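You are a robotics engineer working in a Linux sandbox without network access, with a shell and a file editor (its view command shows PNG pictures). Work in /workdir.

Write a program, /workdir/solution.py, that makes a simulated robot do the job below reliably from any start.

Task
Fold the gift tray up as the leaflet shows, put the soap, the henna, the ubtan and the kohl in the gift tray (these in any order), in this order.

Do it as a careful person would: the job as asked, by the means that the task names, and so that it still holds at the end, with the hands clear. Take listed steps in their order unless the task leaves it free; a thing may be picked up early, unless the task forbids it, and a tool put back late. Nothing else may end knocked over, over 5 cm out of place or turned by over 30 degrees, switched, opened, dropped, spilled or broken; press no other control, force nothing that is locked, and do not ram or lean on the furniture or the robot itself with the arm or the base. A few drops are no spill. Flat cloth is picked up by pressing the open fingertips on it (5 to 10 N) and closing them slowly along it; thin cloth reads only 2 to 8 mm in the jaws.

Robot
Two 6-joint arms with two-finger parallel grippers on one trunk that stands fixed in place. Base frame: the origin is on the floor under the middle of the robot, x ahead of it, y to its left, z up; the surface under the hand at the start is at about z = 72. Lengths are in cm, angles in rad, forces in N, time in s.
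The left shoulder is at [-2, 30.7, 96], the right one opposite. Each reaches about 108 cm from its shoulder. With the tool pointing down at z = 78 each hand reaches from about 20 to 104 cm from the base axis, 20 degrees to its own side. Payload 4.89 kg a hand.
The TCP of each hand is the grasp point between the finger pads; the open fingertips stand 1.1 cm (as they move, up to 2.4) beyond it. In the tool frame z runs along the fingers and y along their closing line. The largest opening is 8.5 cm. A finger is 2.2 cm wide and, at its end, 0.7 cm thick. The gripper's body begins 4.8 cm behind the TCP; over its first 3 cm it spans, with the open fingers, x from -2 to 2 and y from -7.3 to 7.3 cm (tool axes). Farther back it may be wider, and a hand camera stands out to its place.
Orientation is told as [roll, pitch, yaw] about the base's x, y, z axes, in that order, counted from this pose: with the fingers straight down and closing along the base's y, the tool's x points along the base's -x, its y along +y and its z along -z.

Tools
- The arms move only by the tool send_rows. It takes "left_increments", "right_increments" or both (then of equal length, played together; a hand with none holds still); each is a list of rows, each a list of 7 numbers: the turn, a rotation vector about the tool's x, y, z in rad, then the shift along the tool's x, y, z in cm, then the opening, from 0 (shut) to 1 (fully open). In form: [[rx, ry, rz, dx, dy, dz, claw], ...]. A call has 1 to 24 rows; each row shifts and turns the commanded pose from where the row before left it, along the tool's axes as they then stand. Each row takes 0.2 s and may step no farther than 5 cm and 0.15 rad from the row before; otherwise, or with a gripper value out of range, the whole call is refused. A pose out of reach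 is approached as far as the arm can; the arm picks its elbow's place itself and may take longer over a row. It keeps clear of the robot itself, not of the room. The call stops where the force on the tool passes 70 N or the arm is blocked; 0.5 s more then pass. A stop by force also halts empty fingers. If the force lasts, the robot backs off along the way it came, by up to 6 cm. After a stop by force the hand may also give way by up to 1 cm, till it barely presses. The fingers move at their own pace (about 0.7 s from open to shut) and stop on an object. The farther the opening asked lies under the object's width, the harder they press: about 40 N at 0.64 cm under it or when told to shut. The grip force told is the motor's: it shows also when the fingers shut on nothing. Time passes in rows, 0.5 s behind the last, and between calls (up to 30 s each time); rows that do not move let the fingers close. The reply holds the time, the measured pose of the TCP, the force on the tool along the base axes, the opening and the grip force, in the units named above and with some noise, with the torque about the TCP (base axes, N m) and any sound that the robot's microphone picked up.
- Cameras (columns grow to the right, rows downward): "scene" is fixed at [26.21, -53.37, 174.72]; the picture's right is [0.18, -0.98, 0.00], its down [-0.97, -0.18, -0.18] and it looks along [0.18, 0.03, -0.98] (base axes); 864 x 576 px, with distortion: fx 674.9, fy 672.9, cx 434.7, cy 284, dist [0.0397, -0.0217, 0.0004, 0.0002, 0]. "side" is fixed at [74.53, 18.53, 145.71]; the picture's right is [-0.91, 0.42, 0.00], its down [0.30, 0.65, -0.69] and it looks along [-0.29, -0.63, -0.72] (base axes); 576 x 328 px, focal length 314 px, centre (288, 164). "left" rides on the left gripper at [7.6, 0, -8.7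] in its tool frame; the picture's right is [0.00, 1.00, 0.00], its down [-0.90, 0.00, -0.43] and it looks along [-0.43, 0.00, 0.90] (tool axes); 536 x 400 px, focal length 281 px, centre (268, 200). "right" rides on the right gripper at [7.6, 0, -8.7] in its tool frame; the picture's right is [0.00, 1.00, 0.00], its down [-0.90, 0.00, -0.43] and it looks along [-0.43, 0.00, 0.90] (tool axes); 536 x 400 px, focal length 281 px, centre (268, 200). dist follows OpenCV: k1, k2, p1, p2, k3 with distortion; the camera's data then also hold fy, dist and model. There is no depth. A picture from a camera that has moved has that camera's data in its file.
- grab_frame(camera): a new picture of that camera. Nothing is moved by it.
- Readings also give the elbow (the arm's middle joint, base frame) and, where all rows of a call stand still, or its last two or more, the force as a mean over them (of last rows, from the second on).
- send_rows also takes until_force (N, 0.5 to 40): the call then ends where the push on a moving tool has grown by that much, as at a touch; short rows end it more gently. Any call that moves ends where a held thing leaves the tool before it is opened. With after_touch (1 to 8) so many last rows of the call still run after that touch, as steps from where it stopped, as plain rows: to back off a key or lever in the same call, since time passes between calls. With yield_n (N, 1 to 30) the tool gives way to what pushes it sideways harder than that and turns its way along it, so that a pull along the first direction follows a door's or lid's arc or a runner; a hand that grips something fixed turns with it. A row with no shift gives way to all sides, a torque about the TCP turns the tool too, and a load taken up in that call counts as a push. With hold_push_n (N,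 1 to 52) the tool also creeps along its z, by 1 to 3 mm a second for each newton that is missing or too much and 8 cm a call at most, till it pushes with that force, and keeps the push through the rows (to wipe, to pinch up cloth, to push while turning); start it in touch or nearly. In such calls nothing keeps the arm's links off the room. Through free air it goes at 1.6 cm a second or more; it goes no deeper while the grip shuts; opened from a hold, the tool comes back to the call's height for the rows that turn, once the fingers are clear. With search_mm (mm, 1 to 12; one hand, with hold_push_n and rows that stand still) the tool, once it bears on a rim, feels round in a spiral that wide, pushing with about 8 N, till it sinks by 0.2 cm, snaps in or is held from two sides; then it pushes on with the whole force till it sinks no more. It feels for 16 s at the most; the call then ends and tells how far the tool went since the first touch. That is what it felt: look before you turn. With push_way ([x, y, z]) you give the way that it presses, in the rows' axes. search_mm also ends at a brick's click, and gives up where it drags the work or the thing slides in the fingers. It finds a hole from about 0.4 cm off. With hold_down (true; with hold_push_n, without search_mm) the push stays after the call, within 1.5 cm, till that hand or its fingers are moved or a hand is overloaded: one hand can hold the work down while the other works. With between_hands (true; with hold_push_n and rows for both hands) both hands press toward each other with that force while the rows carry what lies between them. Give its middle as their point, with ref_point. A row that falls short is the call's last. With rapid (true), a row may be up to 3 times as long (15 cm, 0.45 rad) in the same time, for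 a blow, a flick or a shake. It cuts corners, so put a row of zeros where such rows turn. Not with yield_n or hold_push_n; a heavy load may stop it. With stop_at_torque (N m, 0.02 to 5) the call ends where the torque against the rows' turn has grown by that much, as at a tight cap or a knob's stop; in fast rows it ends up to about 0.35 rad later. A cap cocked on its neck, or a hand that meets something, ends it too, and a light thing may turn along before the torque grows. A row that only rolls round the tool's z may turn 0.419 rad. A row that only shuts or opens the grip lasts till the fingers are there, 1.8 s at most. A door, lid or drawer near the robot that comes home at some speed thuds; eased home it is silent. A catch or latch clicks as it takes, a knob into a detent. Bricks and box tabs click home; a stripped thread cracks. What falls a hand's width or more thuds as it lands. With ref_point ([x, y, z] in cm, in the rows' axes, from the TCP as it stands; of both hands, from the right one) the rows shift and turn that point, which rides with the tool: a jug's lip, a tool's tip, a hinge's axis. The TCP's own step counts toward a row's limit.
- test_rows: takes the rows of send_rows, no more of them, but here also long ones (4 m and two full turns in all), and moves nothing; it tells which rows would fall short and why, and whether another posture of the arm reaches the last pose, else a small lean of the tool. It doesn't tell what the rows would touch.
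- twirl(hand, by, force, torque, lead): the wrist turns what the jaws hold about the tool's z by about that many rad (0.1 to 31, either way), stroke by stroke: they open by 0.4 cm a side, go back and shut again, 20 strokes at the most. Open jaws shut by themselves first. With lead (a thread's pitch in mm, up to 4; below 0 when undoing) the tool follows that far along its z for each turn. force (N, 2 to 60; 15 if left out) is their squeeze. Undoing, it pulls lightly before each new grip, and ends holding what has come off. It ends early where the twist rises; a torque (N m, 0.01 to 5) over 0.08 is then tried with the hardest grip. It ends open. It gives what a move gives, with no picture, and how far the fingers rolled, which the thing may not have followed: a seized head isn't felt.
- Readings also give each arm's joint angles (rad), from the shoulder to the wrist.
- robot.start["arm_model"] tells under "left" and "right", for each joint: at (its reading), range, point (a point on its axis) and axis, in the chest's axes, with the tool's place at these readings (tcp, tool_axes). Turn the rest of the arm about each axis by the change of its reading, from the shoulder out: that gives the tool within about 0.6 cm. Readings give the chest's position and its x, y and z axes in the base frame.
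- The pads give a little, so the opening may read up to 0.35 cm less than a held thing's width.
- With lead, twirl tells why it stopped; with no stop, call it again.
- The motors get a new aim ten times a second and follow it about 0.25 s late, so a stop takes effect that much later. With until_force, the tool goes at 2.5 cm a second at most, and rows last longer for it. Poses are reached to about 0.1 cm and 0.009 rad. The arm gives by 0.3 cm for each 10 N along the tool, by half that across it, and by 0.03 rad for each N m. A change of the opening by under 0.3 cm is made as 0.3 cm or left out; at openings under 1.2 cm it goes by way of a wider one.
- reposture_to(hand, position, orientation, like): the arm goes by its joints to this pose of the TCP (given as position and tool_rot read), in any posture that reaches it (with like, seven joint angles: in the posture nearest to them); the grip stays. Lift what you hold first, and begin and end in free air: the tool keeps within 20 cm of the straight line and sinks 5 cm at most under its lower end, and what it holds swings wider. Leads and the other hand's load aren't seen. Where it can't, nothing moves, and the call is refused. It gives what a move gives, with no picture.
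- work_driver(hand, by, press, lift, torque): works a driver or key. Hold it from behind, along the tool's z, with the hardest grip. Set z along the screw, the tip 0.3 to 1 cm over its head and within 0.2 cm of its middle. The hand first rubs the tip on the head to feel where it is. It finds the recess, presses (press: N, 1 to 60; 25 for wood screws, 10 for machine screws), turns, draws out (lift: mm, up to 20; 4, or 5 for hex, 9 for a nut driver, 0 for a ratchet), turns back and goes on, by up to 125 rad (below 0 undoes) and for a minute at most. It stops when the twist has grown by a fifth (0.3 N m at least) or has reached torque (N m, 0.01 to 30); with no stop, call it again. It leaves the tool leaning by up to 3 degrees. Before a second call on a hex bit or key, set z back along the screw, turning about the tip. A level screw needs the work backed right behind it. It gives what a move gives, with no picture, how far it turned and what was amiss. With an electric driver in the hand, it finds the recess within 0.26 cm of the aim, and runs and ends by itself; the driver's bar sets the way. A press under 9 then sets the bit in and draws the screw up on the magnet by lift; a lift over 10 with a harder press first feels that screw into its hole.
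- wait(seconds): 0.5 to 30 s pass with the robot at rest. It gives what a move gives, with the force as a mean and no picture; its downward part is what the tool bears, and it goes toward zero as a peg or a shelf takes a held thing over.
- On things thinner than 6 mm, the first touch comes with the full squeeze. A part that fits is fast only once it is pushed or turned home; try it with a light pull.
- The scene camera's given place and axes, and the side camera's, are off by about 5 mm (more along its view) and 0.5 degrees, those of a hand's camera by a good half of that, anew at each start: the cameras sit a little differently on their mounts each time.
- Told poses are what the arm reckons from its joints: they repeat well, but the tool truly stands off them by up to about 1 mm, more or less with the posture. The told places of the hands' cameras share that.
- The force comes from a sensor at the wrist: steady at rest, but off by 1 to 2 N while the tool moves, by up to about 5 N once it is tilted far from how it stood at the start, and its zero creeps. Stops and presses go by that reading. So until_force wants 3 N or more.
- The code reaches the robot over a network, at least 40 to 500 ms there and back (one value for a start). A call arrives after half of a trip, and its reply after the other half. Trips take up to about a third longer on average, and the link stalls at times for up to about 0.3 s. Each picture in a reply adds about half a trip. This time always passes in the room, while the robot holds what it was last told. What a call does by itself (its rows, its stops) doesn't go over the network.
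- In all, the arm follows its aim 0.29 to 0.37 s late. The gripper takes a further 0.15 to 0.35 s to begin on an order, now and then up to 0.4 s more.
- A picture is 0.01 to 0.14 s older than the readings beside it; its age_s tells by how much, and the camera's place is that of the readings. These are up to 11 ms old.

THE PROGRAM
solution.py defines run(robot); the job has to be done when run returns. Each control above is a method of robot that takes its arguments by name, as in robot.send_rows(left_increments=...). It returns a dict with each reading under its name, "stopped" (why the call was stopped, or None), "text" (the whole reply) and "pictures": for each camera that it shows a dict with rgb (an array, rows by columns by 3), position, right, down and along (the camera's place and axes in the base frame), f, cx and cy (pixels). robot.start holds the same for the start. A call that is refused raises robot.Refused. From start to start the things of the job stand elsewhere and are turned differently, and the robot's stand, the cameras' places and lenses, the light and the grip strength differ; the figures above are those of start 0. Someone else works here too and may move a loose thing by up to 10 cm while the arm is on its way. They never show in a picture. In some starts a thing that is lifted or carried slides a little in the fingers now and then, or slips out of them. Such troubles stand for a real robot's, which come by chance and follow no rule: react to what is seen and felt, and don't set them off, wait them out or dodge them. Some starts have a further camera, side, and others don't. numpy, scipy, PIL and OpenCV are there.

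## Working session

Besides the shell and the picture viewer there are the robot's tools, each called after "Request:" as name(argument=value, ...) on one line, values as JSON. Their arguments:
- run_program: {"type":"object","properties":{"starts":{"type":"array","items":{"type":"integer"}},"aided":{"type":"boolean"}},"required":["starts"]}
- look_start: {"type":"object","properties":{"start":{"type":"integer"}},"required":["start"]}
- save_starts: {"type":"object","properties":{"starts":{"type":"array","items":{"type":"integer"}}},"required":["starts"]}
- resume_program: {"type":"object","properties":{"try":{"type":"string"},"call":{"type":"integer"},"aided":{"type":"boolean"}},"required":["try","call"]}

Start 0 reads:
t: 0.0
left_position: [47.36, -3.51, 100.47]
left_tool_rot: [0.0, -0.002, 0.0]
left_wrist_force: [0.0, 0.0, 0.0]
left_torque: [0.0, 0.0, 0.0]
left_opening: 8.51
left_finger_force: 0.0
left_joint angles: [0.614, 0.302, 0.0, 1.578, 1.881, 1.571, 0.614]
left_elbow: [15.91, 34.1, 136.59]
right_position: [31.81, -78.98, 97.36]
right_tool_rot: [0.0, -0.002, 0.0]
right_wrist_force: [0.0, 0.0, 0.0]
right_torque: [0.0, 0.0, 0.0]
right_opening: 8.51
right_finger_force: 0.1
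right_joint angles: [-1.264, -0.054, 0.0, 2.07, 2.016, 1.569, -1.264]
right_elbow: [6.0, -39.59, 138.39]
chest position: [0.0, 0.02, 96.02]
chest axes: [[1.0, 0.0002, 0.0], [-0.0002, 1.0, 0.0], [0.0, 0.0, 1.0]]
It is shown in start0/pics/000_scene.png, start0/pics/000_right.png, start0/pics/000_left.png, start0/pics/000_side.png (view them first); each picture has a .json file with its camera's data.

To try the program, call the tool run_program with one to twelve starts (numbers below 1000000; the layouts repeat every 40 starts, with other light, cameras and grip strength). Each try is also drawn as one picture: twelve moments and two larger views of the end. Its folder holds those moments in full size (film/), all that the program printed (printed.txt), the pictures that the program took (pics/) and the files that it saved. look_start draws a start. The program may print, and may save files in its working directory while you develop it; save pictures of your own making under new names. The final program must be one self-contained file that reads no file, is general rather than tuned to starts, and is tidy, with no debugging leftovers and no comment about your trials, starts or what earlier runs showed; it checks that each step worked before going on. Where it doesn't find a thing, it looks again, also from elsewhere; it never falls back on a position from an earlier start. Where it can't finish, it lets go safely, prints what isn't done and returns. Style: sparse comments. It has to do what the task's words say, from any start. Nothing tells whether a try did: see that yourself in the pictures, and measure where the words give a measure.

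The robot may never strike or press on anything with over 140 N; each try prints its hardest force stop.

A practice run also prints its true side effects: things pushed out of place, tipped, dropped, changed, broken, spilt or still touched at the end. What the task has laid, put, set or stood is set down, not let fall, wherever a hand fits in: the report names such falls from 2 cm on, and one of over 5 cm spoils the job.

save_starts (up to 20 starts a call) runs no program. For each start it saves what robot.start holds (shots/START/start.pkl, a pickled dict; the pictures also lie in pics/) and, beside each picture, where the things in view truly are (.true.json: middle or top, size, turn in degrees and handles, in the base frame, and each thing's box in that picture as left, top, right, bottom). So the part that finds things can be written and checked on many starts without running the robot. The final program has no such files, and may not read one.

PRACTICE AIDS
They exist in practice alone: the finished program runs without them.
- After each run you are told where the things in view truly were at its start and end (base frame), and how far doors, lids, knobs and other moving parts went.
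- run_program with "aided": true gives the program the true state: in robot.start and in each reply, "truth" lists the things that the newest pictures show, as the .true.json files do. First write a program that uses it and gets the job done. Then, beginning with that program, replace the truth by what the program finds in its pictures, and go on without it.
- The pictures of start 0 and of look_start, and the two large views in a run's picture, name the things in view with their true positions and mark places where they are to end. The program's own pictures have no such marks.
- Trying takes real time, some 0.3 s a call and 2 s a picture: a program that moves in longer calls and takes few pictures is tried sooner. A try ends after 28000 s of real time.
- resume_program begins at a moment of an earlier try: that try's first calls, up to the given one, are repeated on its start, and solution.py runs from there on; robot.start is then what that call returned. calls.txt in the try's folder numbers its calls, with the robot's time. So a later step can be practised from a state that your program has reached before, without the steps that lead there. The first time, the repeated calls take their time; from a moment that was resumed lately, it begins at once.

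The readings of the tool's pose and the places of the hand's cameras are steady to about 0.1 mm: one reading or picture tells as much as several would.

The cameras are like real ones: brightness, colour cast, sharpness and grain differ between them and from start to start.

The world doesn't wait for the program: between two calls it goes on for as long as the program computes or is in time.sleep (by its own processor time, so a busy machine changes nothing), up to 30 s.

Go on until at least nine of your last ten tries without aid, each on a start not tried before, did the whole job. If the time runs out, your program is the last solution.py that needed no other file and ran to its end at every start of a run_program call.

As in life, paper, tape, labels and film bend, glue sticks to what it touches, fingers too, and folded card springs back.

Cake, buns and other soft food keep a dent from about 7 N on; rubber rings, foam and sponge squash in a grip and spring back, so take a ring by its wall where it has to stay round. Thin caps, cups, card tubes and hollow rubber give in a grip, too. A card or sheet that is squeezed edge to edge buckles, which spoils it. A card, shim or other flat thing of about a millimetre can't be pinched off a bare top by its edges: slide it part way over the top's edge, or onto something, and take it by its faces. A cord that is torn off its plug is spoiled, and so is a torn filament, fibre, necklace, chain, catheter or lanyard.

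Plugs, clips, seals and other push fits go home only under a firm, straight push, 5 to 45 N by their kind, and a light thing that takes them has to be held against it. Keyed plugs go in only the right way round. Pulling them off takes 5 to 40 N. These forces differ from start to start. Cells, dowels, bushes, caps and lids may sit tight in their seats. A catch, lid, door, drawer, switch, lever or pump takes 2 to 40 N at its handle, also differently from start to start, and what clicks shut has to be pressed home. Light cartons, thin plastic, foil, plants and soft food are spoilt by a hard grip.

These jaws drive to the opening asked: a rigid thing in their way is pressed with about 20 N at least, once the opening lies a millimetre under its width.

```bash
cd /workdir; ls -laR . | head -60; cat start0/pics/*.json; nproc; free -g; python3 -V
```

```text
.:
total 16
drwxr-xr-x  4 agent agent 4096 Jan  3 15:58 .
drwxr-xr-x 22 root  root  4096 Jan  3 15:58 ..
drwxr-xr-x  2 agent agent 4096 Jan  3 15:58 pics
drwxr-xr-x  3 agent agent 4096 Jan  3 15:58 start0

./pics:
total 8
drwxr-xr-x 2 agent agent 4096 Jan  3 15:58 .
drwxr-xr-x 4 agent agent 4096 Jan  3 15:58 ..

./start0:
total 12
drwxr-xr-x 3 agent agent 4096 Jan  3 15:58 .
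drwxr-xr-x 4 agent agent 4096 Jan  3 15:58 ..
drwxr-xr-x 2 agent agent 4096 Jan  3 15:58 pics

./start0/pics:
total 1512
drwxr-xr-x 2 agent agent   4096 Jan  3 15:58 .
drwxr-xr-x 3 agent agent   4096 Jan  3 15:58 ..
-rw-r--r-- 1 agent agent    193 Jan  1  1970 000_left.json
-rw-r--r-- 1 agent agent 290446 Jan  1  1970 000_left.png
-rw-r--r-- 1 agent agent    193 Jan  1  1970 000_right.json
-rw-r--r-- 1 agent agent 284816 Jan  1  1970 000_right.png
-rw-r--r-- 1 agent agent    275 Jan  1  1970 000_scene.json
-rw-r--r-- 1 agent agent 642420 Jan  1  1970 000_scene.png
-rw-r--r-- 1 agent agent    196 Jan  1  1970 000_side.json
-rw-r--r-- 1 agent agent 302398 Jan  1  1970 000_side.png
{"position": [39.74, -3.51, 109.19], "right": [0.0001, 1.0, 0.0007], "down": [0.9034, -0.0004, 0.4289], "along": [0.4289, 0.0006, -0.9034], "f": 281.4, "cx": 268.0, "cy": 200.0, "age_s": 0.046}{"position": [24.18, -78.98, 106.1], "right": [0.0006, 1.0, 0.0024], "down": [0.9032, -0.0015, 0.4292], "along": [0.4292, 0.0019, -0.9032], "f": 281.4, "cx": 268.0, "cy": 200.0, "age_s": 0.049}{"position": [26.21, -53.37, 174.72], "right": [0.1787, -0.9839, 0.0], "down": [-0.9674, -0.1757, -0.1822], "along": [0.1793, 0.0326, -0.9833], "f": 674.9, "cx": 434.7, "cy": 284.0, "fy": 672.9, "dist": [0.0397, -0.0217, 0.0004, 0.0002, 0], "model": "radial", "age_s": 0.047}{"position": [74.53, 18.53, 145.71], "right": [-0.9071, 0.4209, 0.0], "down": [0.3035, 0.6541, -0.6928], "along": [-0.2916, -0.6285, -0.7211], "f": 314.4, "cx": 288.0, "cy": 164.0, "age_s": 0.042}2
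               total        used        free      shared  buff/cache   available
Mem:               3           0           3           0           0           3
Swap:              0           0           0
Python 3.13.15
```

View /workdir/start0/pics/000_scene.png

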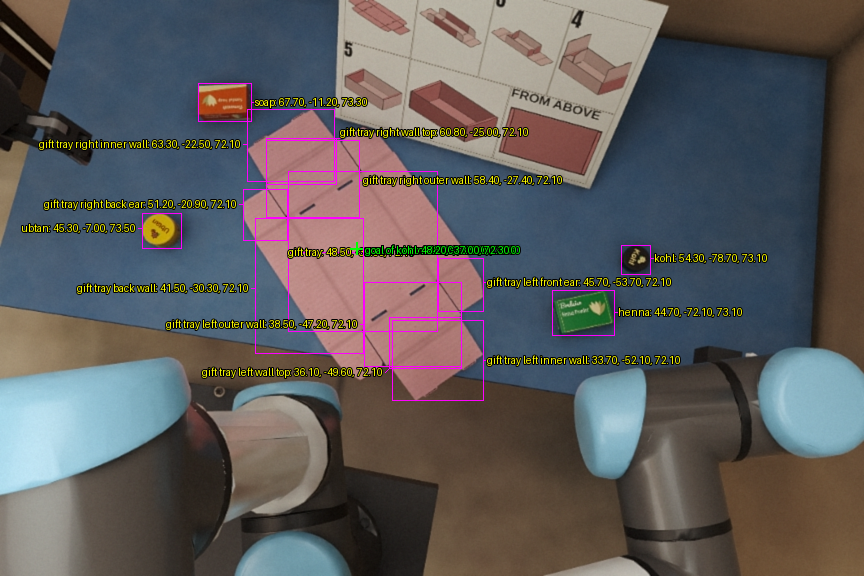

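View /workdir/start0/pics/000_right.png

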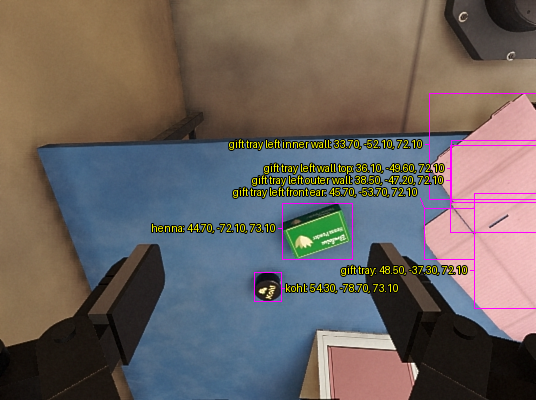

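View /workdir/start0/pics/000_left.png

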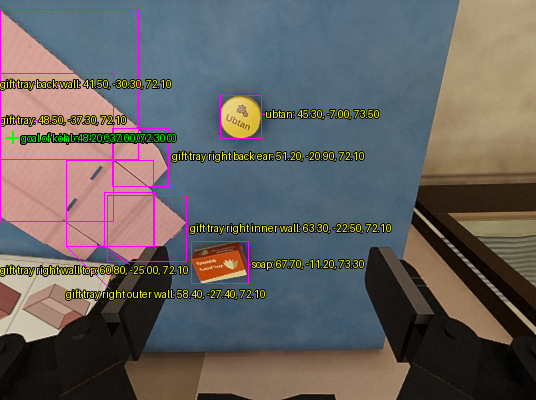

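View /workdir/start0/pics/000_side.png

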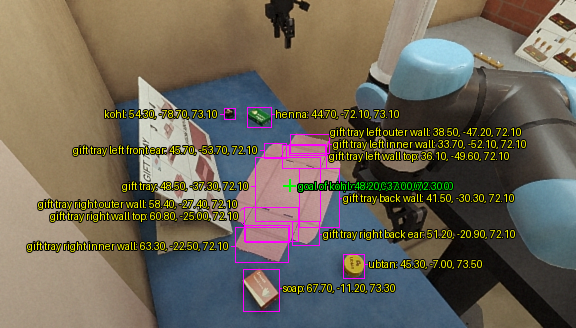

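Request:
save_starts(starts=[0,1,2,3,4,5,6,7,8,9,10,11,12,13,14,15,16,17,18,19])

```text
shots/0: start.pkl, pics/000_scene.true.json, pics/000_right.true.json, pics/000_left.true.json, pics/000_side.true.json
shots/1: start.pkl, pics/000_scene.true.json, pics/000_right.true.json, pics/000_left.true.json, pics/000_side.true.json
shots/2: start.pkl, pics/000_scene.true.json, pics/000_right.true.json, pics/000_left.true.json, pics/000_side.true.json
shots/3: start.pkl, pics/000_scene.true.json, pics/000_right.true.json, pics/000_left.true.json, pics/000_side.true.json
shots/4: start.pkl, pics/000_scene.true.json, pics/000_right.true.json, pics/000_left.true.json, pics/000_side.true.json
shots/5: start.pkl, pics/000_scene.true.json, pics/000_right.true.json, pics/000_left.true.json, pics/000_side.true.json
shots/6: start.pkl, pics/000_scene.true.json, pics/000_right.true.json, pics/000_left.true.json, pics/000_side.true.json
shots/7: start.pkl, pics/000_scene.true.json, pics/000_right.true.json, pics/000_left.true.json, pics/000_side.true.json
shots/8: start.pkl, pics/000_scene.true.json, pics/000_right.true.json, pics/000_left.true.json, pics/000_side.true.json
shots/9: start.pkl, pics/000_scene.true.json, pics/000_right.true.json, pics/000_left.true.json, pics/000_side.true.json
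shots/10: start.pkl, pics/000_scene.true.json, pics/000_right.true.json, pics/000_left.true.json, pics/000_side.true.json
shots/11: start.pkl, pics/000_scene.true.json, pics/000_right.true.json, pics/000_left.true.json, pics/000_side.true.json
shots/12: start.pkl, pics/000_scene.true.json, pics/000_right.true.json, pics/000_left.true.json, pics/000_side.true.json
shots/13: start.pkl, pics/000_scene.true.json, pics/000_right.true.json, pics/000_left.true.json, pics/000_side.true.json
shots/14: start.pkl, pics/000_scene.true.json, pics/000_right.true.json, pics/000_left.true.json, pics/000_side.true.json
shots/15: start.pkl, pics/000_scene.true.json, pics/000_right.true.json, pics/000_left.true.json, pics/000_side.true.json
shots/16: start.pkl, pics/000_scene.true.json, pics/000_right.true.json, pics/000_left.true.json, pics/000_side.true.json
shots/17: start.pkl, pics/000_scene.true.json, pics/000_right.true.json, pics/000_left.true.json, pics/000_side.true.json
shots/18: start.pkl, pics/000_scene.true.json, pics/000_right.true.json, pics/000_left.true.json, pics/000_side.true.json
shots/19: start.pkl, pics/000_scene.true.json, pics/000_right.true.json, pics/000_left.true.json, pics/000_side.true.json
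```

Request:
save_starts(starts=[20,21,22,23,24,25,26,27,28,29])

```text
shots/20: start.pkl, pics/000_scene.true.json, pics/000_right.true.json, pics/000_left.true.json, pics/000_side.true.json
shots/21: start.pkl, pics/000_scene.true.json, pics/000_right.true.json, pics/000_left.true.json, pics/000_side.true.json
shots/22: start.pkl, pics/000_scene.true.json, pics/000_right.true.json, pics/000_left.true.json, pics/000_side.true.json
shots/23: start.pkl, pics/000_scene.true.json, pics/000_right.true.json, pics/000_left.true.json, pics/000_side.true.json
shots/24: start.pkl, pics/000_scene.true.json, pics/000_right.true.json, pics/000_left.true.json, pics/000_side.true.json
shots/25: start.pkl, pics/000_scene.true.json, pics/000_right.true.json, pics/000_left.true.json, pics/000_side.true.json
shots/26: start.pkl, pics/000_scene.true.json, pics/000_right.true.json, pics/000_left.true.json, pics/000_side.true.json
shots/27: start.pkl, pics/000_scene.true.json, pics/000_right.true.json, pics/000_left.true.json, pics/000_side.true.json
shots/28: start.pkl, pics/000_scene.true.json, pics/000_right.true.json, pics/000_left.true.json, pics/000_side.true.json
shots/29: start.pkl, pics/000_scene.true.json, pics/000_right.true.json, pics/000_left.true.json, pics/000_side.true.json
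```

```bash
cd /workdir; ls shots/0 shots/0/pics; cat shots/0/pics/000_scene.true.json; python3 -c "
import pickle
d=pickle.load(open('shots/0/start.pkl','rb'))
for k,v in d.items():
    if k=='pictures':
        for c,p in v.items(): print(c,{a:(b.shape if hasattr(b,'shape') else b) for a,b in p.items()})
    else: print(k,':',v)
"
```

```text
shots/0:
pics
start.pkl

shots/0/pics:
000_left.json
000_left.png
000_left.true.json
000_right.json
000_right.png
000_right.true.json
000_scene.json
000_scene.png
000_scene.true.json
000_side.json
000_side.png
000_side.true.json
{"time_s": 0.0, "things": [{"name": "gift tray", "centre": [48.5, -37.3, 72.1], "size": [21.6, 13.3, 0.3], "yaw": 45.0, "tilt": 0, "foot_top_z": [72.0, 72.3], "box": [288, 171, 437, 331]}, {"name": "soap", "centre": [67.7, -11.2, 73.3], "size": [7.5, 4.8, 2.6], "yaw": 104.0, "tilt": 0, "foot_top_z": [72.0, 74.6], "box": [198, 83, 251, 121]}, {"name": "gift tray inside", "top": [48.2, -37.0, 72.3], "size": [17.2, 10.6], "yaw": 45.0}, {"name": "henna", "centre": [44.7, -72.1, 73.1], "size": [8.0, 5.0, 2.2], "yaw": -68.0, "tilt": 0, "foot_top_z": [72.0, 74.2], "box": [552, 290, 614, 335]}, {"name": "ubtan", "centre": [45.3, -7.0, 73.5], "size": [4.8, 4.8, 3.0], "yaw": 65.0, "tilt": 0, "foot_top_z": [72.0, 75.0], "box": [142, 213, 181, 248]}, {"name": "kohl", "centre": [54.3, -78.7, 73.1], "size": [4.0, 4.0, 2.2], "yaw": 164.0, "tilt": 0, "foot_top_z": [72.0, 74.2], "box": [621, 245, 650, 274]}, {"name": "gift tray right back ear", "centre": [51.2, -20.9, 72.1], "handles": [[53.2, -19.5, 72.1]], "moves": "turns", "axis": [0.71, -0.71, 0.0], "pivot": [48.9, -22.9, 72.1], "now": 0.0, "shut_open": [90.0, 0.0], "box": [243, 189, 287, 240]}, {"name": "gift tray left inner wall", "centre": [33.7, -52.1, 72.1], "handles":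 [[32.0, -53.7, 72.1]], "moves": "turns", "axis": [-0.71, 0.71, 0.0], "pivot": [35.9, -49.9, 72.1], "now": 0.0, "shut_open": [90.0, 0.0], "box": [392, 320, 483, 400]}, {"name": "gift tray right inner wall", "centre": [63.3, -22.5, 72.1], "handles": [[64.9, -20.9, 72.1]], "moves": "turns", "axis": [0.71, -0.71, 0.0], "pivot": [61.1, -24.7, 72.1], "now": 0.0, "shut_open": [90.0, 0.0], "box": [247, 109, 334, 181]}, {"name": "gift tray right wall top", "centre": [60.8, -25.0, 72.1], "moves": "turns", "axis": [0.71, -0.71, 0.0], "pivot": [60.6, -25.2, 72.1], "now": 0.0, "shut_open": [90.0, 0.0], "box": [266, 138, 336, 184]}, {"name": "gift tray left front ear", "centre": [45.7, -53.7, 72.1], "handles": [[43.7, -55.1, 72.1]], "moves": "turns", "axis": [-0.71, 0.71, 0.0], "pivot": [48.0, -51.7, 72.1], "now": 0.0, "shut_open": [90.0, 0.0], "box": [438, 258, 483, 311]}, {"name": "gift tray right outer wall", "centre": [58.4, -27.4, 72.1], "moves": "turns", "axis": [0.71, -0.71, 0.0], "pivot": [56.1, -29.7, 72.1], "now": 0.0, "shut_open": [90.0, 0.0], "box": [266, 140, 359, 217]}, {"name": "gift tray left wall top", "centre": [36.1, -49.6, 72.1], "moves": "turns", "axis": [-0.71, 0.71, 0.0], "pivot": [36.3, -49.4, 72.1], "now": 0.0, "shut_open": [90.0, 0.0], "box": [389, 317, 461, 368]}, {"name": "gift tray back wall", "centre": [41.5, -30.3, 72.1], "moves": "turns", "axis": [0.71, 0.71, 0.0], "pivot": [43.8, -32.6, 72.1], "now": 0.0, "shut_open": [90.0, 0.0], "box": [255, 218, 363, 353]}, {"name": "gift tray left outer wall", "centre": [38.5, -47.2, 72.1], "moves": "turns", "axis": [-0.71, 0.71, 0.0], "pivot": [40.8, -44.9, 72.1], "now": 0.0, "shut_open": [90.0, 0.0], "box": [364, 282, 461, 366]}]}stopped : None
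text : t: 0.0
left_position: [47.36, -3.51, 100.47]
left_tool_rot: [0.0, -0.002, 0.0]
left_wrist_force: [0.0, 0.0, 0.0]
left_torque: [0.0, 0.0, 0.0]
left_opening: 8.51
left_finger_force: 0.0
left_joint angles: [0.614, 0.302, 0.0, 1.578, 1.881, 1.571, 0.614]
left_elbow: [15.91, 34.1, 136.59]
right_position: [31.81, -78.98, 97.36]
right_tool_rot: [0.0, -0.002, 0.0]
right_wrist_force: [0.0, 0.0, 0.0]
right_torque: [0.0, 0.0, 0.0]
right_opening: 8.51
right_finger_force: 0.1
right_joint angles: [-1.264, -0.054, 0.0, 2.07, 2.016, 1.569, -1.264]
right_elbow: [6.0, -39.59, 138.39]
chest position: [0.0, 0.02, 96.02]
chest axes: [[1.0, 0.0002, 0.0], [-0.0002, 1.0, 0.0], [0.0, 0.0, 1.0]]
t : 0.0
left_position : [47.36, -3.51, 100.47]
left_tool_rot : [0.0, -0.002, 0.0]
left_wrist_force : [0.0, 0.0, 0.0]
left_torque : [0.0, 0.0, 0.0]
left_opening : 8.51
left_finger_force : 0.0
left_joint angles : [0.614, 0.302, 0.0, 1.578, 1.881, 1.571, 0.614]
left_elbow : [15.91, 34.1, 136.59]
right_position : [31.81, -78.98, 97.36]
right_tool_rot : [0.0, -0.002, 0.0]
right_wrist_force : [0.0, 0.0, 0.0]
right_torque : [0.0, 0.0, 0.0]
right_opening : 8.51
right_finger_force : 0.1
right_joint angles : [-1.264, -0.054, 0.0, 2.07, 2.016, 1.569, -1.264]
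right_elbow : [6.0, -39.59, 138.39]
chest position : [0.0, 0.02, 96.02]
chest axes : [[1.0, 0.0002, 0.0], [-0.0002, 1.0, 0.0], [0.0, 0.0, 1.0]]
scene {'position': (3,), 'right': (3,), 'down': (3,), 'along': (3,), 'f': 674.9, 'cx': 434.7, 'cy': 284.0, 'fy': 672.9, 'dist': (5,), 'model': 'radial', 'age_s': 0.047, 'rgb': (576, 864, 3)}
right {'position': (3,), 'right': (3,), 'down': (3,), 'along': (3,), 'f': 281.4, 'cx': 268.0, 'cy': 200.0, 'age_s': 0.049, 'rgb': (400, 536, 3)}
left {'position': (3,), 'right': (3,), 'down': (3,), 'along': (3,), 'f': 281.4, 'cx': 268.0, 'cy': 200.0, 'age_s': 0.046, 'rgb': (400, 536, 3)}
side {'position': (3,), 'right': (3,), 'down': (3,), 'along': (3,), 'f': 314.4, 'cx': 288.0, 'cy': 164.0, 'age_s': 0.042, 'rgb': (328, 576, 3)}
arm_model : {'left': {'at': [0.61401, 0.30194, 0.0, 1.57725, 1.88077, 1.57097, 0.61418], 'range': [[-2.96706, 2.96706], [-1.65806, 1.95477], [0.0, 0.0], [0.03491, 2.86234], [-1.15192, 4.76475], [-2.96706, 2.96706], [-3.05433, 3.05433]], 'point': [[6.0, 42.0, 0.0], [-1.95, 30.72, 0.0], [-1.95, 30.72, 0.0], [15.93, 34.14, 40.58], [46.46, 12.63, 28.67], [39.14, 2.25, 28.67], [47.33, -3.52, 18.69]], 'axis': [[0.0, 0.0, -1.0], [0.5761, 0.8174, 0.0], [0.0, 0.0, 0.0], [0.5761, 0.8174, 0.0], [-0.5761, -0.8174, 0.0], [0.8174, -0.5761, 0.0014], [-0.0012, 0.0007, 1.0]], 'slides': [False, False, False, False, False, False, False], 'tcp': [47.35, -3.53, 4.48], 'tool_axes': [[-1.0, -0.0002, -0.0012], [-0.0002, 1.0, -0.0007], [0.0012, -0.0007, -1.0]]}, 'right': {'at': [-1.26449, -0.05463, 0.0, 2.07066, 2.01568, 1.56923, -1.26397], 'range': [[-2.96706, 2.96706], [-1.65806, 1.95477], [0.0, 0.0], [0.03491, 2.86234], [-1.15192, 4.76475], [-2.96706, 2.96706], [-3.05433, 3.05433]], 'point': [[6.0, -42.0, 0.0], [19.16, -37.84, 0.0], [19.16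, -37.84, 0.0], [5.97, -39.57, 42.44], [16.64, -73.31, 25.55], [28.75, -69.48, 25.55], [31.77, -79.0, 15.55]], 'axis': [[0.0, 0.0, 1.0], [0.9534, 0.3016, 0.0], [0.0, 0.0, 0.0], [0.9534, 0.3016, 0.0], [-0.9534, -0.3016, 0.0], [-0.3016, 0.9534, 0.0004], [0.0013, 0.0008, -1.0]], 'slides': [False, False, False, False, False, False, False], 'tcp': [31.79, -78.99, 1.35], 'tool_axes': [[-1.0, 0.0004, -0.0013], [0.0004, 1.0, 0.0008], [0.0013, 0.0008, -1.0]]}}
```

```bash
cd /workdir; python3 -c "
from PIL import Image
import json
for k in range(3):
  W=Image.new('RGB',(648*3,432*3+0))
  for i in range(9):
    s=k*9+i
    W.paste(Image.open(f'shots/{s}/pics/000_scene.png').resize((648,432)),((i%3)*648,(i//3)*432))
  W.save(f'pics/mont{k}.png')
import pickle
for s in range(30):
    d=pickle.load(open(f'shots/{s}/start.pkl','rb'))
    T={}
    for c in d['pictures']:
        for t in json.load(open(f'shots/{s}/pics/000_{c}.true.json'))['things']: T[t['name']]=t
    g=T['gift tray']
    print(s,list(d['pictures']),g['centre'],g['size'],g['yaw'],T.get('gift tray inside',{}).get('size'),[(n,T[n]['centre'][:2],T[n]['size']) for n in ['soap','henna','ubtan','kohl'] if n in T], d['left_position'],d['right_position'], [n for n in T if not n.startswith('gift') and n not in ['soap','henna','ubtan','kohl']])
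"
```

```text
0 ['scene', 'right', 'left', 'side'] [48.5, -37.3, 72.1] [21.6, 13.3, 0.3] 45.0 [17.2, 10.6] [('soap', [67.7, -11.2], [7.5, 4.8, 2.6]), ('henna', [44.7, -72.1], [8.0, 5.0, 2.2]), ('ubtan', [45.3, -7.0], [4.8, 4.8, 3.0]), ('kohl', [54.3, -78.7], [4.0, 4.0, 2.2])] [47.36, -3.51, 100.47] [31.81, -78.98, 97.36] []
1 ['scene', 'right', 'left', 'side'] [50.4, -43.8, 72.1] [21.6, 13.3, 0.3] -117.0 [17.2, 10.6] [('soap', [65.4, -18.4], [7.5, 4.8, 2.6]), ('henna', [43.4, -81.3], [8.0, 5.0, 2.2]), ('ubtan', [63.7, 1.4], [4.8, 4.8, 3.0]), ('kohl', [59.5, -67.9], [4.0, 4.0, 2.2])] [46.79, -7.67, 104.87] [40.02, -48.59, 100.99] []
2 ['scene', 'right', 'left', 'side'] [40.0, -43.5, 72.1] [21.6, 13.3, 0.3] 86.0 [17.2, 10.6] [('soap', [37.7, -10.1], [7.5, 4.8, 2.6]), ('henna', [59.3, -69.0], [8.0, 5.0, 2.2]), ('ubtan', [47.2, -1.8], [4.8, 4.8, 3.0]), ('kohl', [68.5, -79.8], [4.0, 4.0, 2.2])] [46.57, -8.98, 98.42] [46.39, -51.48, 96.94] ['leaflet']
3 ['scene', 'right', 'left', 'side'] [72.1, -18.4, 72.1] [21.6, 13.3, 0.3] -77.0 [17.2, 10.6] [('soap', [38.2, 13.1], [7.5, 4.8, 2.6]), ('henna', [99.4, -27.8], [8.0, 5.0, 2.2]), ('ubtan', [57.0, 21.4], [4.8, 4.8, 3.0]), ('kohl', [108.4, -48.2], [4.0, 4.0, 2.2])] [64.97, 12.86, 103.29] [52.19, -39.58, 95.72] []
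4 ['scene', 'right', 'left', 'side'] [41.1, -45.7, 72.1] [21.6, 13.3, 0.3] -85.0 [17.2, 10.6] [('soap', [39.9, -17.2], [7.5, 4.8, 2.6]), ('henna', [54.6, -68.1], [8.0, 5.0, 2.2]), ('ubtan', [61.1, -11.6], [4.8, 4.8, 3.0]), ('kohl', [22.3, -76.8], [4.0, 4.0, 2.2])] [46.65, -8.51, 102.23] [38.01, -54.17, 106.02] []
5 ['scene', 'right', 'left', 'side'] [53.2, -48.0, 72.1] [21.6, 13.3, 0.3] -65.0 [17.2, 10.6] [('soap', [55.6, -18.6], [7.5, 4.8, 2.6]), ('henna', [60.5, -84.2], [8.0, 5.0, 2.2]), ('ubtan', [51.0, -3.5], [4.8, 4.8, 3.0]), ('kohl', [52.1, -90.8], [4.0, 4.0, 2.2])] [46.78, -7.9, 98.2] [31.26, -78.49, 95.73] []
6 ['scene', 'right', 'left', 'side'] [81.3, -29.3, 72.1] [21.6, 13.3, 0.3] -45.0 [17.2, 10.6] [('soap', [48.3, 8.2], [7.5, 4.8, 2.6]), ('henna', [103.9, -52.1], [8.0, 5.0, 2.2]), ('ubtan', [58.1, -0.8], [4.8, 4.8, 3.0]), ('kohl', [110.6, -33.6], [4.0, 4.0, 2.2])] [58.88, 11.28, 97.03] [58.14, -55.44, 98.92] []
7 ['scene', 'right', 'left', 'side'] [56.8, -40.6, 72.1] [21.6, 13.3, 0.3] -58.0 [17.2, 10.6] [('soap', [67.8, -12.1], [7.5, 4.8, 2.6]), ('henna', [61.7, -82.8], [8.0, 5.0, 2.2]), ('ubtan', [56.3, 0.9], [4.8, 4.8, 3.0]), ('kohl', [76.8, -70.0], [4.0, 4.0, 2.2])] [55.95, -3.0, 96.01] [39.95, -49.78, 103.55] []
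8 ['scene', 'right', 'left', 'side'] [49.4, -45.7, 72.1] [21.6, 13.3, 0.3] 106.0 [17.2, 10.6] [('soap', [48.2, -5.8], [7.5, 4.8, 2.6]), ('henna', [66.4, -76.8], [8.0, 5.0, 2.2]), ('ubtan', [70.6, 3.7], [4.8, 4.8, 3.0]), ('kohl', [80.2, -58.8], [4.0, 4.0, 2.2])] [47.07, -5.76, 101.42] [38.16, -53.92, 101.93] []
9 ['scene', 'right', 'left', 'side'] [45.4, -47.2, 72.1] [21.6, 13.3, 0.3] -83.0 [17.2, 10.6] [('soap', [41.4, -5.9], [7.5, 4.8, 2.6]), ('henna', [69.3, -84.1], [8.0, 5.0, 2.2]), ('ubtan', [68.9, -21.0], [4.8, 4.8, 3.0]), ('kohl', [36.2, -89.6], [4.0, 4.0, 2.2])] [56.02, -2.63, 103.25] [35.06, -89.27, 103.33] []
10 ['scene', 'right', 'left', 'side'] [44.5, -46.3, 72.1] [21.6, 13.3, 0.3] 66.0 [17.2, 10.6] [('soap', [41.3, -16.9], [7.5, 4.8, 2.6]), ('henna', [33.3, -86.3], [8.0, 5.0, 2.2]), ('ubtan', [57.3, -15.3], [4.8, 4.8, 3.0]), ('kohl', [47.7, -71.9], [4.0, 4.0, 2.2])] [62.63, -4.38, 99.19] [48.16, -62.99, 95.77] ['leaflet']
11 ['scene', 'right', 'left', 'side'] [41.1, -56.8, 72.1] [21.6, 13.3, 0.3] -84.0 [17.2, 10.6] [('soap', [42.7, -14.9], [7.5, 4.8, 2.6]), ('henna', [33.8, -86.4], [8.0, 5.0, 2.2]), ('ubtan', [49.1, -23.9], [4.8, 4.8, 3.0]), ('kohl', [65.2, -77.4], [4.0, 4.0, 2.2])] [55.95, -2.81, 104.23] [47.07, -55.4, 103.92] ['leaflet']
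12 ['scene', 'right', 'left', 'side'] [39.2, -50.2, 72.1] [21.6, 13.3, 0.3] 65.0 [17.2, 10.6] [('soap', [45.5, -12.7], [7.5, 4.8, 2.6]), ('henna', [49.7, -77.1], [8.0, 5.0, 2.2]), ('ubtan', [58.0, -26.3], [4.8, 4.8, 3.0]), ('kohl', [28.1, -79.4], [4.0, 4.0, 2.2])] [61.56, -0.85, 96.13] [14.39, -78.84, 101.36] []
13 ['scene', 'right', 'left', 'side'] [59.5, -19.4, 72.1] [21.6, 13.3, 0.3] -51.0 [17.2, 10.6] [('soap', [32.0, 5.9], [7.5, 4.8, 2.6]), ('henna', [69.1, -45.8], [8.0, 5.0, 2.2]), ('ubtan', [53.8, 25.0], [4.8, 4.8, 3.0]), ('kohl', [91.5, -38.4], [4.0, 4.0, 2.2])] [64.1, 8.4, 97.41] [55.49, -45.48, 104.79] ['leaflet']
14 ['scene', 'right', 'left', 'side'] [54.1, -7.4, 72.1] [21.6, 13.3, 0.3] -31.0 [17.2, 10.6] [('soap', [46.5, 28.2], [7.5, 4.8, 2.6]), ('henna', [88.0, -24.8], [8.0, 5.0, 2.2]), ('ubtan', [35.3, 22.7], [4.8, 4.8, 3.0]), ('kohl', [79.7, -30.6], [4.0, 4.0, 2.2])] [61.65, 21.63, 100.24] [60.19, -25.42, 103.17] ['leaflet']
15 ['scene', 'right', 'left', 'side'] [57.2, -21.3, 72.1] [21.6, 13.3, 0.3] 91.0 [17.2, 10.6] [('soap', [34.0, 0.3], [7.5, 4.8, 2.6]), ('henna', [63.3, -51.5], [8.0, 5.0, 2.2]), ('ubtan', [46.4, 14.3], [4.8, 4.8, 3.0]), ('kohl', [78.4, -40.1], [4.0, 4.0, 2.2])] [55.61, 7.15, 105.36] [56.09, -43.34, 103.22] ['leaflet']
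16 ['scene', 'right', 'left', 'side'] [61.9, -48.0, 72.1] [21.6, 13.3, 0.3] -67.0 [17.2, 10.6] [('soap', [46.9, -4.6], [7.5, 4.8, 2.6]), ('henna', [78.7, -79.9], [8.0, 5.0, 2.2]), ('ubtan', [61.3, -1.4], [4.8, 4.8, 3.0]), ('kohl', [92.1, -53.2], [4.0, 4.0, 2.2])] [55.9, -3.87, 99.26] [41.15, -50.96, 106.18] ['leaflet']
17 ['scene', 'right', 'left', 'side'] [49.6, -32.9, 72.1] [21.6, 13.3, 0.3] 133.0 [17.2, 10.6] [('soap', [41.1, -3.0], [7.5, 4.8, 2.6]), ('henna', [43.0, -57.0], [8.0, 5.0, 2.2]), ('ubtan', [57.8, -2.1], [4.8, 4.8, 3.0]), ('kohl', [61.0, -77.2], [4.0, 4.0, 2.2])] [55.36, -8.68, 100.01] [31.27, -78.52, 104.95] ['leaflet']
18 ['scene', 'right', 'left', 'side'] [40.7, -40.4, 72.1] [21.6, 13.3, 0.3] -118.0 [17.2, 10.6] [('soap', [60.2, -8.8], [7.5, 4.8, 2.6]), ('henna', [36.4, -96.3], [8.0, 5.0, 2.2]), ('ubtan', [58.7, -26.9], [4.8, 4.8, 3.0]), ('kohl', [36.0, -80.7], [4.0, 4.0, 2.2])] [46.66, -8.52, 98.35] [20.73, -92.07, 104.45] []
19 ['scene', 'right', 'left', 'side'] [40.2, -53.3, 72.1] [21.6, 13.3, 0.3] -86.0 [17.2, 10.6] [('soap', [52.9, -30.6], [7.5, 4.8, 2.6]), ('henna', [25.9, -76.2], [8.0, 5.0, 2.2]), ('ubtan', [54.4, -22.1], [4.8, 4.8, 3.0]), ('kohl', [42.6, -83.6], [4.0, 4.0, 2.2])] [47.05, -5.79, 100.87] [36.0, -51.29, 104.63] []
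20 ['scene', 'right', 'left', 'side'] [49.2, -39.0, 72.1] [21.6, 13.3, 0.3] -105.0 [17.2, 10.6] [('soap', [41.4, -3.0], [7.5, 4.8, 2.6]), ('henna', [50.3, -78.0], [8.0, 5.0, 2.2]), ('ubtan', [63.4, -7.6], [4.8, 4.8, 3.0]), ('kohl', [41.7, -81.5], [4.0, 4.0, 2.2])] [46.82, -7.54, 99.22] [34.98, -89.9, 103.73] []
21 ['scene', 'right', 'left', 'side'] [51.3, -26.9, 72.1] [21.6, 13.3, 0.3] -65.0 [17.2, 10.6] [('soap', [47.7, 6.8], [7.5, 4.8, 2.6]), ('henna', [68.6, -59.4], [8.0, 5.0, 2.2]), ('ubtan', [33.8, -4.3], [4.8, 4.8, 3.0]), ('kohl', [58.3, -56.5], [4.0, 4.0, 2.2])] [55.69, -6.4, 104.07] [38.3, -46.36, 99.02] ['leaflet']
22 ['scene', 'right', 'left', 'side'] [57.8, -23.1, 72.1] [21.6, 13.3, 0.3] -61.0 [17.2, 10.6] [('soap', [54.5, 11.5], [7.5, 4.8, 2.6]), ('henna', [96.5, -41.4], [8.0, 5.0, 2.2]), ('ubtan', [36.7, 18.7], [4.8, 4.8, 3.0]), ('kohl', [85.6, -41.1], [4.0, 4.0, 2.2])] [59.79, 4.97, 104.01] [56.14, -52.45, 103.75] ['leaflet']
23 ['scene', 'right', 'left', 'side'] [47.3, -51.3, 72.1] [21.6, 13.3, 0.3] -70.0 [17.2, 10.6] [('soap', [54.4, -17.4], [7.5, 4.8, 2.6]), ('henna', [50.9, -85.7], [8.0, 5.0, 2.2]), ('ubtan', [68.3, -14.0], [4.8, 4.8, 3.0]), ('kohl', [40.4, -80.9], [4.0, 4.0, 2.2])] [46.74, -8.14, 99.55] [20.78, -91.35, 105.16] []
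24 ['scene', 'right', 'left', 'side'] [46.8, -33.7, 72.1] [21.6, 13.3, 0.3] -109.0 [17.2, 10.6] [('soap', [45.1, 4.0], [7.5, 4.8, 2.6]), ('henna', [47.0, -68.9], [8.0, 5.0, 2.2]), ('ubtan', [56.7, -2.6], [4.8, 4.8, 3.0]), ('kohl', [63.0, -63.4], [4.0, 4.0, 2.2])] [56.06, -1.63, 99.6] [48.45, -50.62, 102.13] ['leaflet']
25 ['scene', 'right', 'left', 'side'] [44.6, -49.5, 72.1] [21.6, 13.3, 0.3] -94.0 [17.2, 10.6] [('soap', [34.7, -24.4], [7.5, 4.8, 2.6]), ('henna', [31.5, -81.1], [8.0, 5.0, 2.2]), ('ubtan', [45.5, -5.9], [4.8, 4.8, 3.0]), ('kohl', [48.1, -79.3], [4.0, 4.0, 2.2])] [55.94, -4.01, 102.8] [16.63, -80.65, 104.94] []
26 ['scene', 'right', 'left', 'side'] [55.3, -45.8, 72.1] [21.6, 13.3, 0.3] 108.0 [17.2, 10.6] [('soap', [38.2, -5.0], [7.5, 4.8, 2.6]), ('henna', [68.6, -72.3], [8.0, 5.0, 2.2]), ('ubtan', [65.9, -4.1], [4.8, 4.8, 3.0]), ('kohl', [84.9, -69.3], [4.0, 4.0, 2.2])] [55.96, -3.34, 105.29] [45.88, -63.94, 105.56] []
27 ['scene', 'right', 'left', 'side'] [41.6, -40.8, 72.1] [21.6, 13.3, 0.3] 77.0 [17.2, 10.6] [('soap', [41.6, -6.4], [7.5, 4.8, 2.6]), ('henna', [55.0, -84.2], [8.0, 5.0, 2.2]), ('ubtan', [49.4, 5.3], [4.8, 4.8, 3.0]), ('kohl', [57.8, -66.6], [4.0, 4.0, 2.2])] [55.94, -3.16, 98.7] [45.64, -63.93, 100.17] ['leaflet']
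28 ['scene', 'right', 'left', 'side'] [55.0, -34.4, 72.1] [21.6, 13.3, 0.3] -86.0 [17.2, 10.6] [('soap', [57.3, 7.9], [7.5, 4.8, 2.6]), ('henna', [84.3, -69.4], [8.0, 5.0, 2.2]), ('ubtan', [49.5, -8.0], [4.8, 4.8, 3.0]), ('kohl', [54.4, -65.3], [4.0, 4.0, 2.2])] [55.88, -4.41, 103.62] [43.11, -51.7, 102.72] []
29 ['scene', 'right', 'left', 'side'] [63.9, -19.1, 72.1] [21.6, 13.3, 0.3] 95.0 [17.2, 10.6] [('soap', [44.2, 8.4], [7.5, 4.8, 2.6]), ('henna', [74.3, -46.0], [8.0, 5.0, 2.2]), ('ubtan', [42.9, 21.8], [4.8, 4.8, 3.0]), ('kohl', [96.2, -44.1], [4.0, 4.0, 2.2])] [55.87, 4.64, 101.74] [50.26, -36.66, 103.08] []
```

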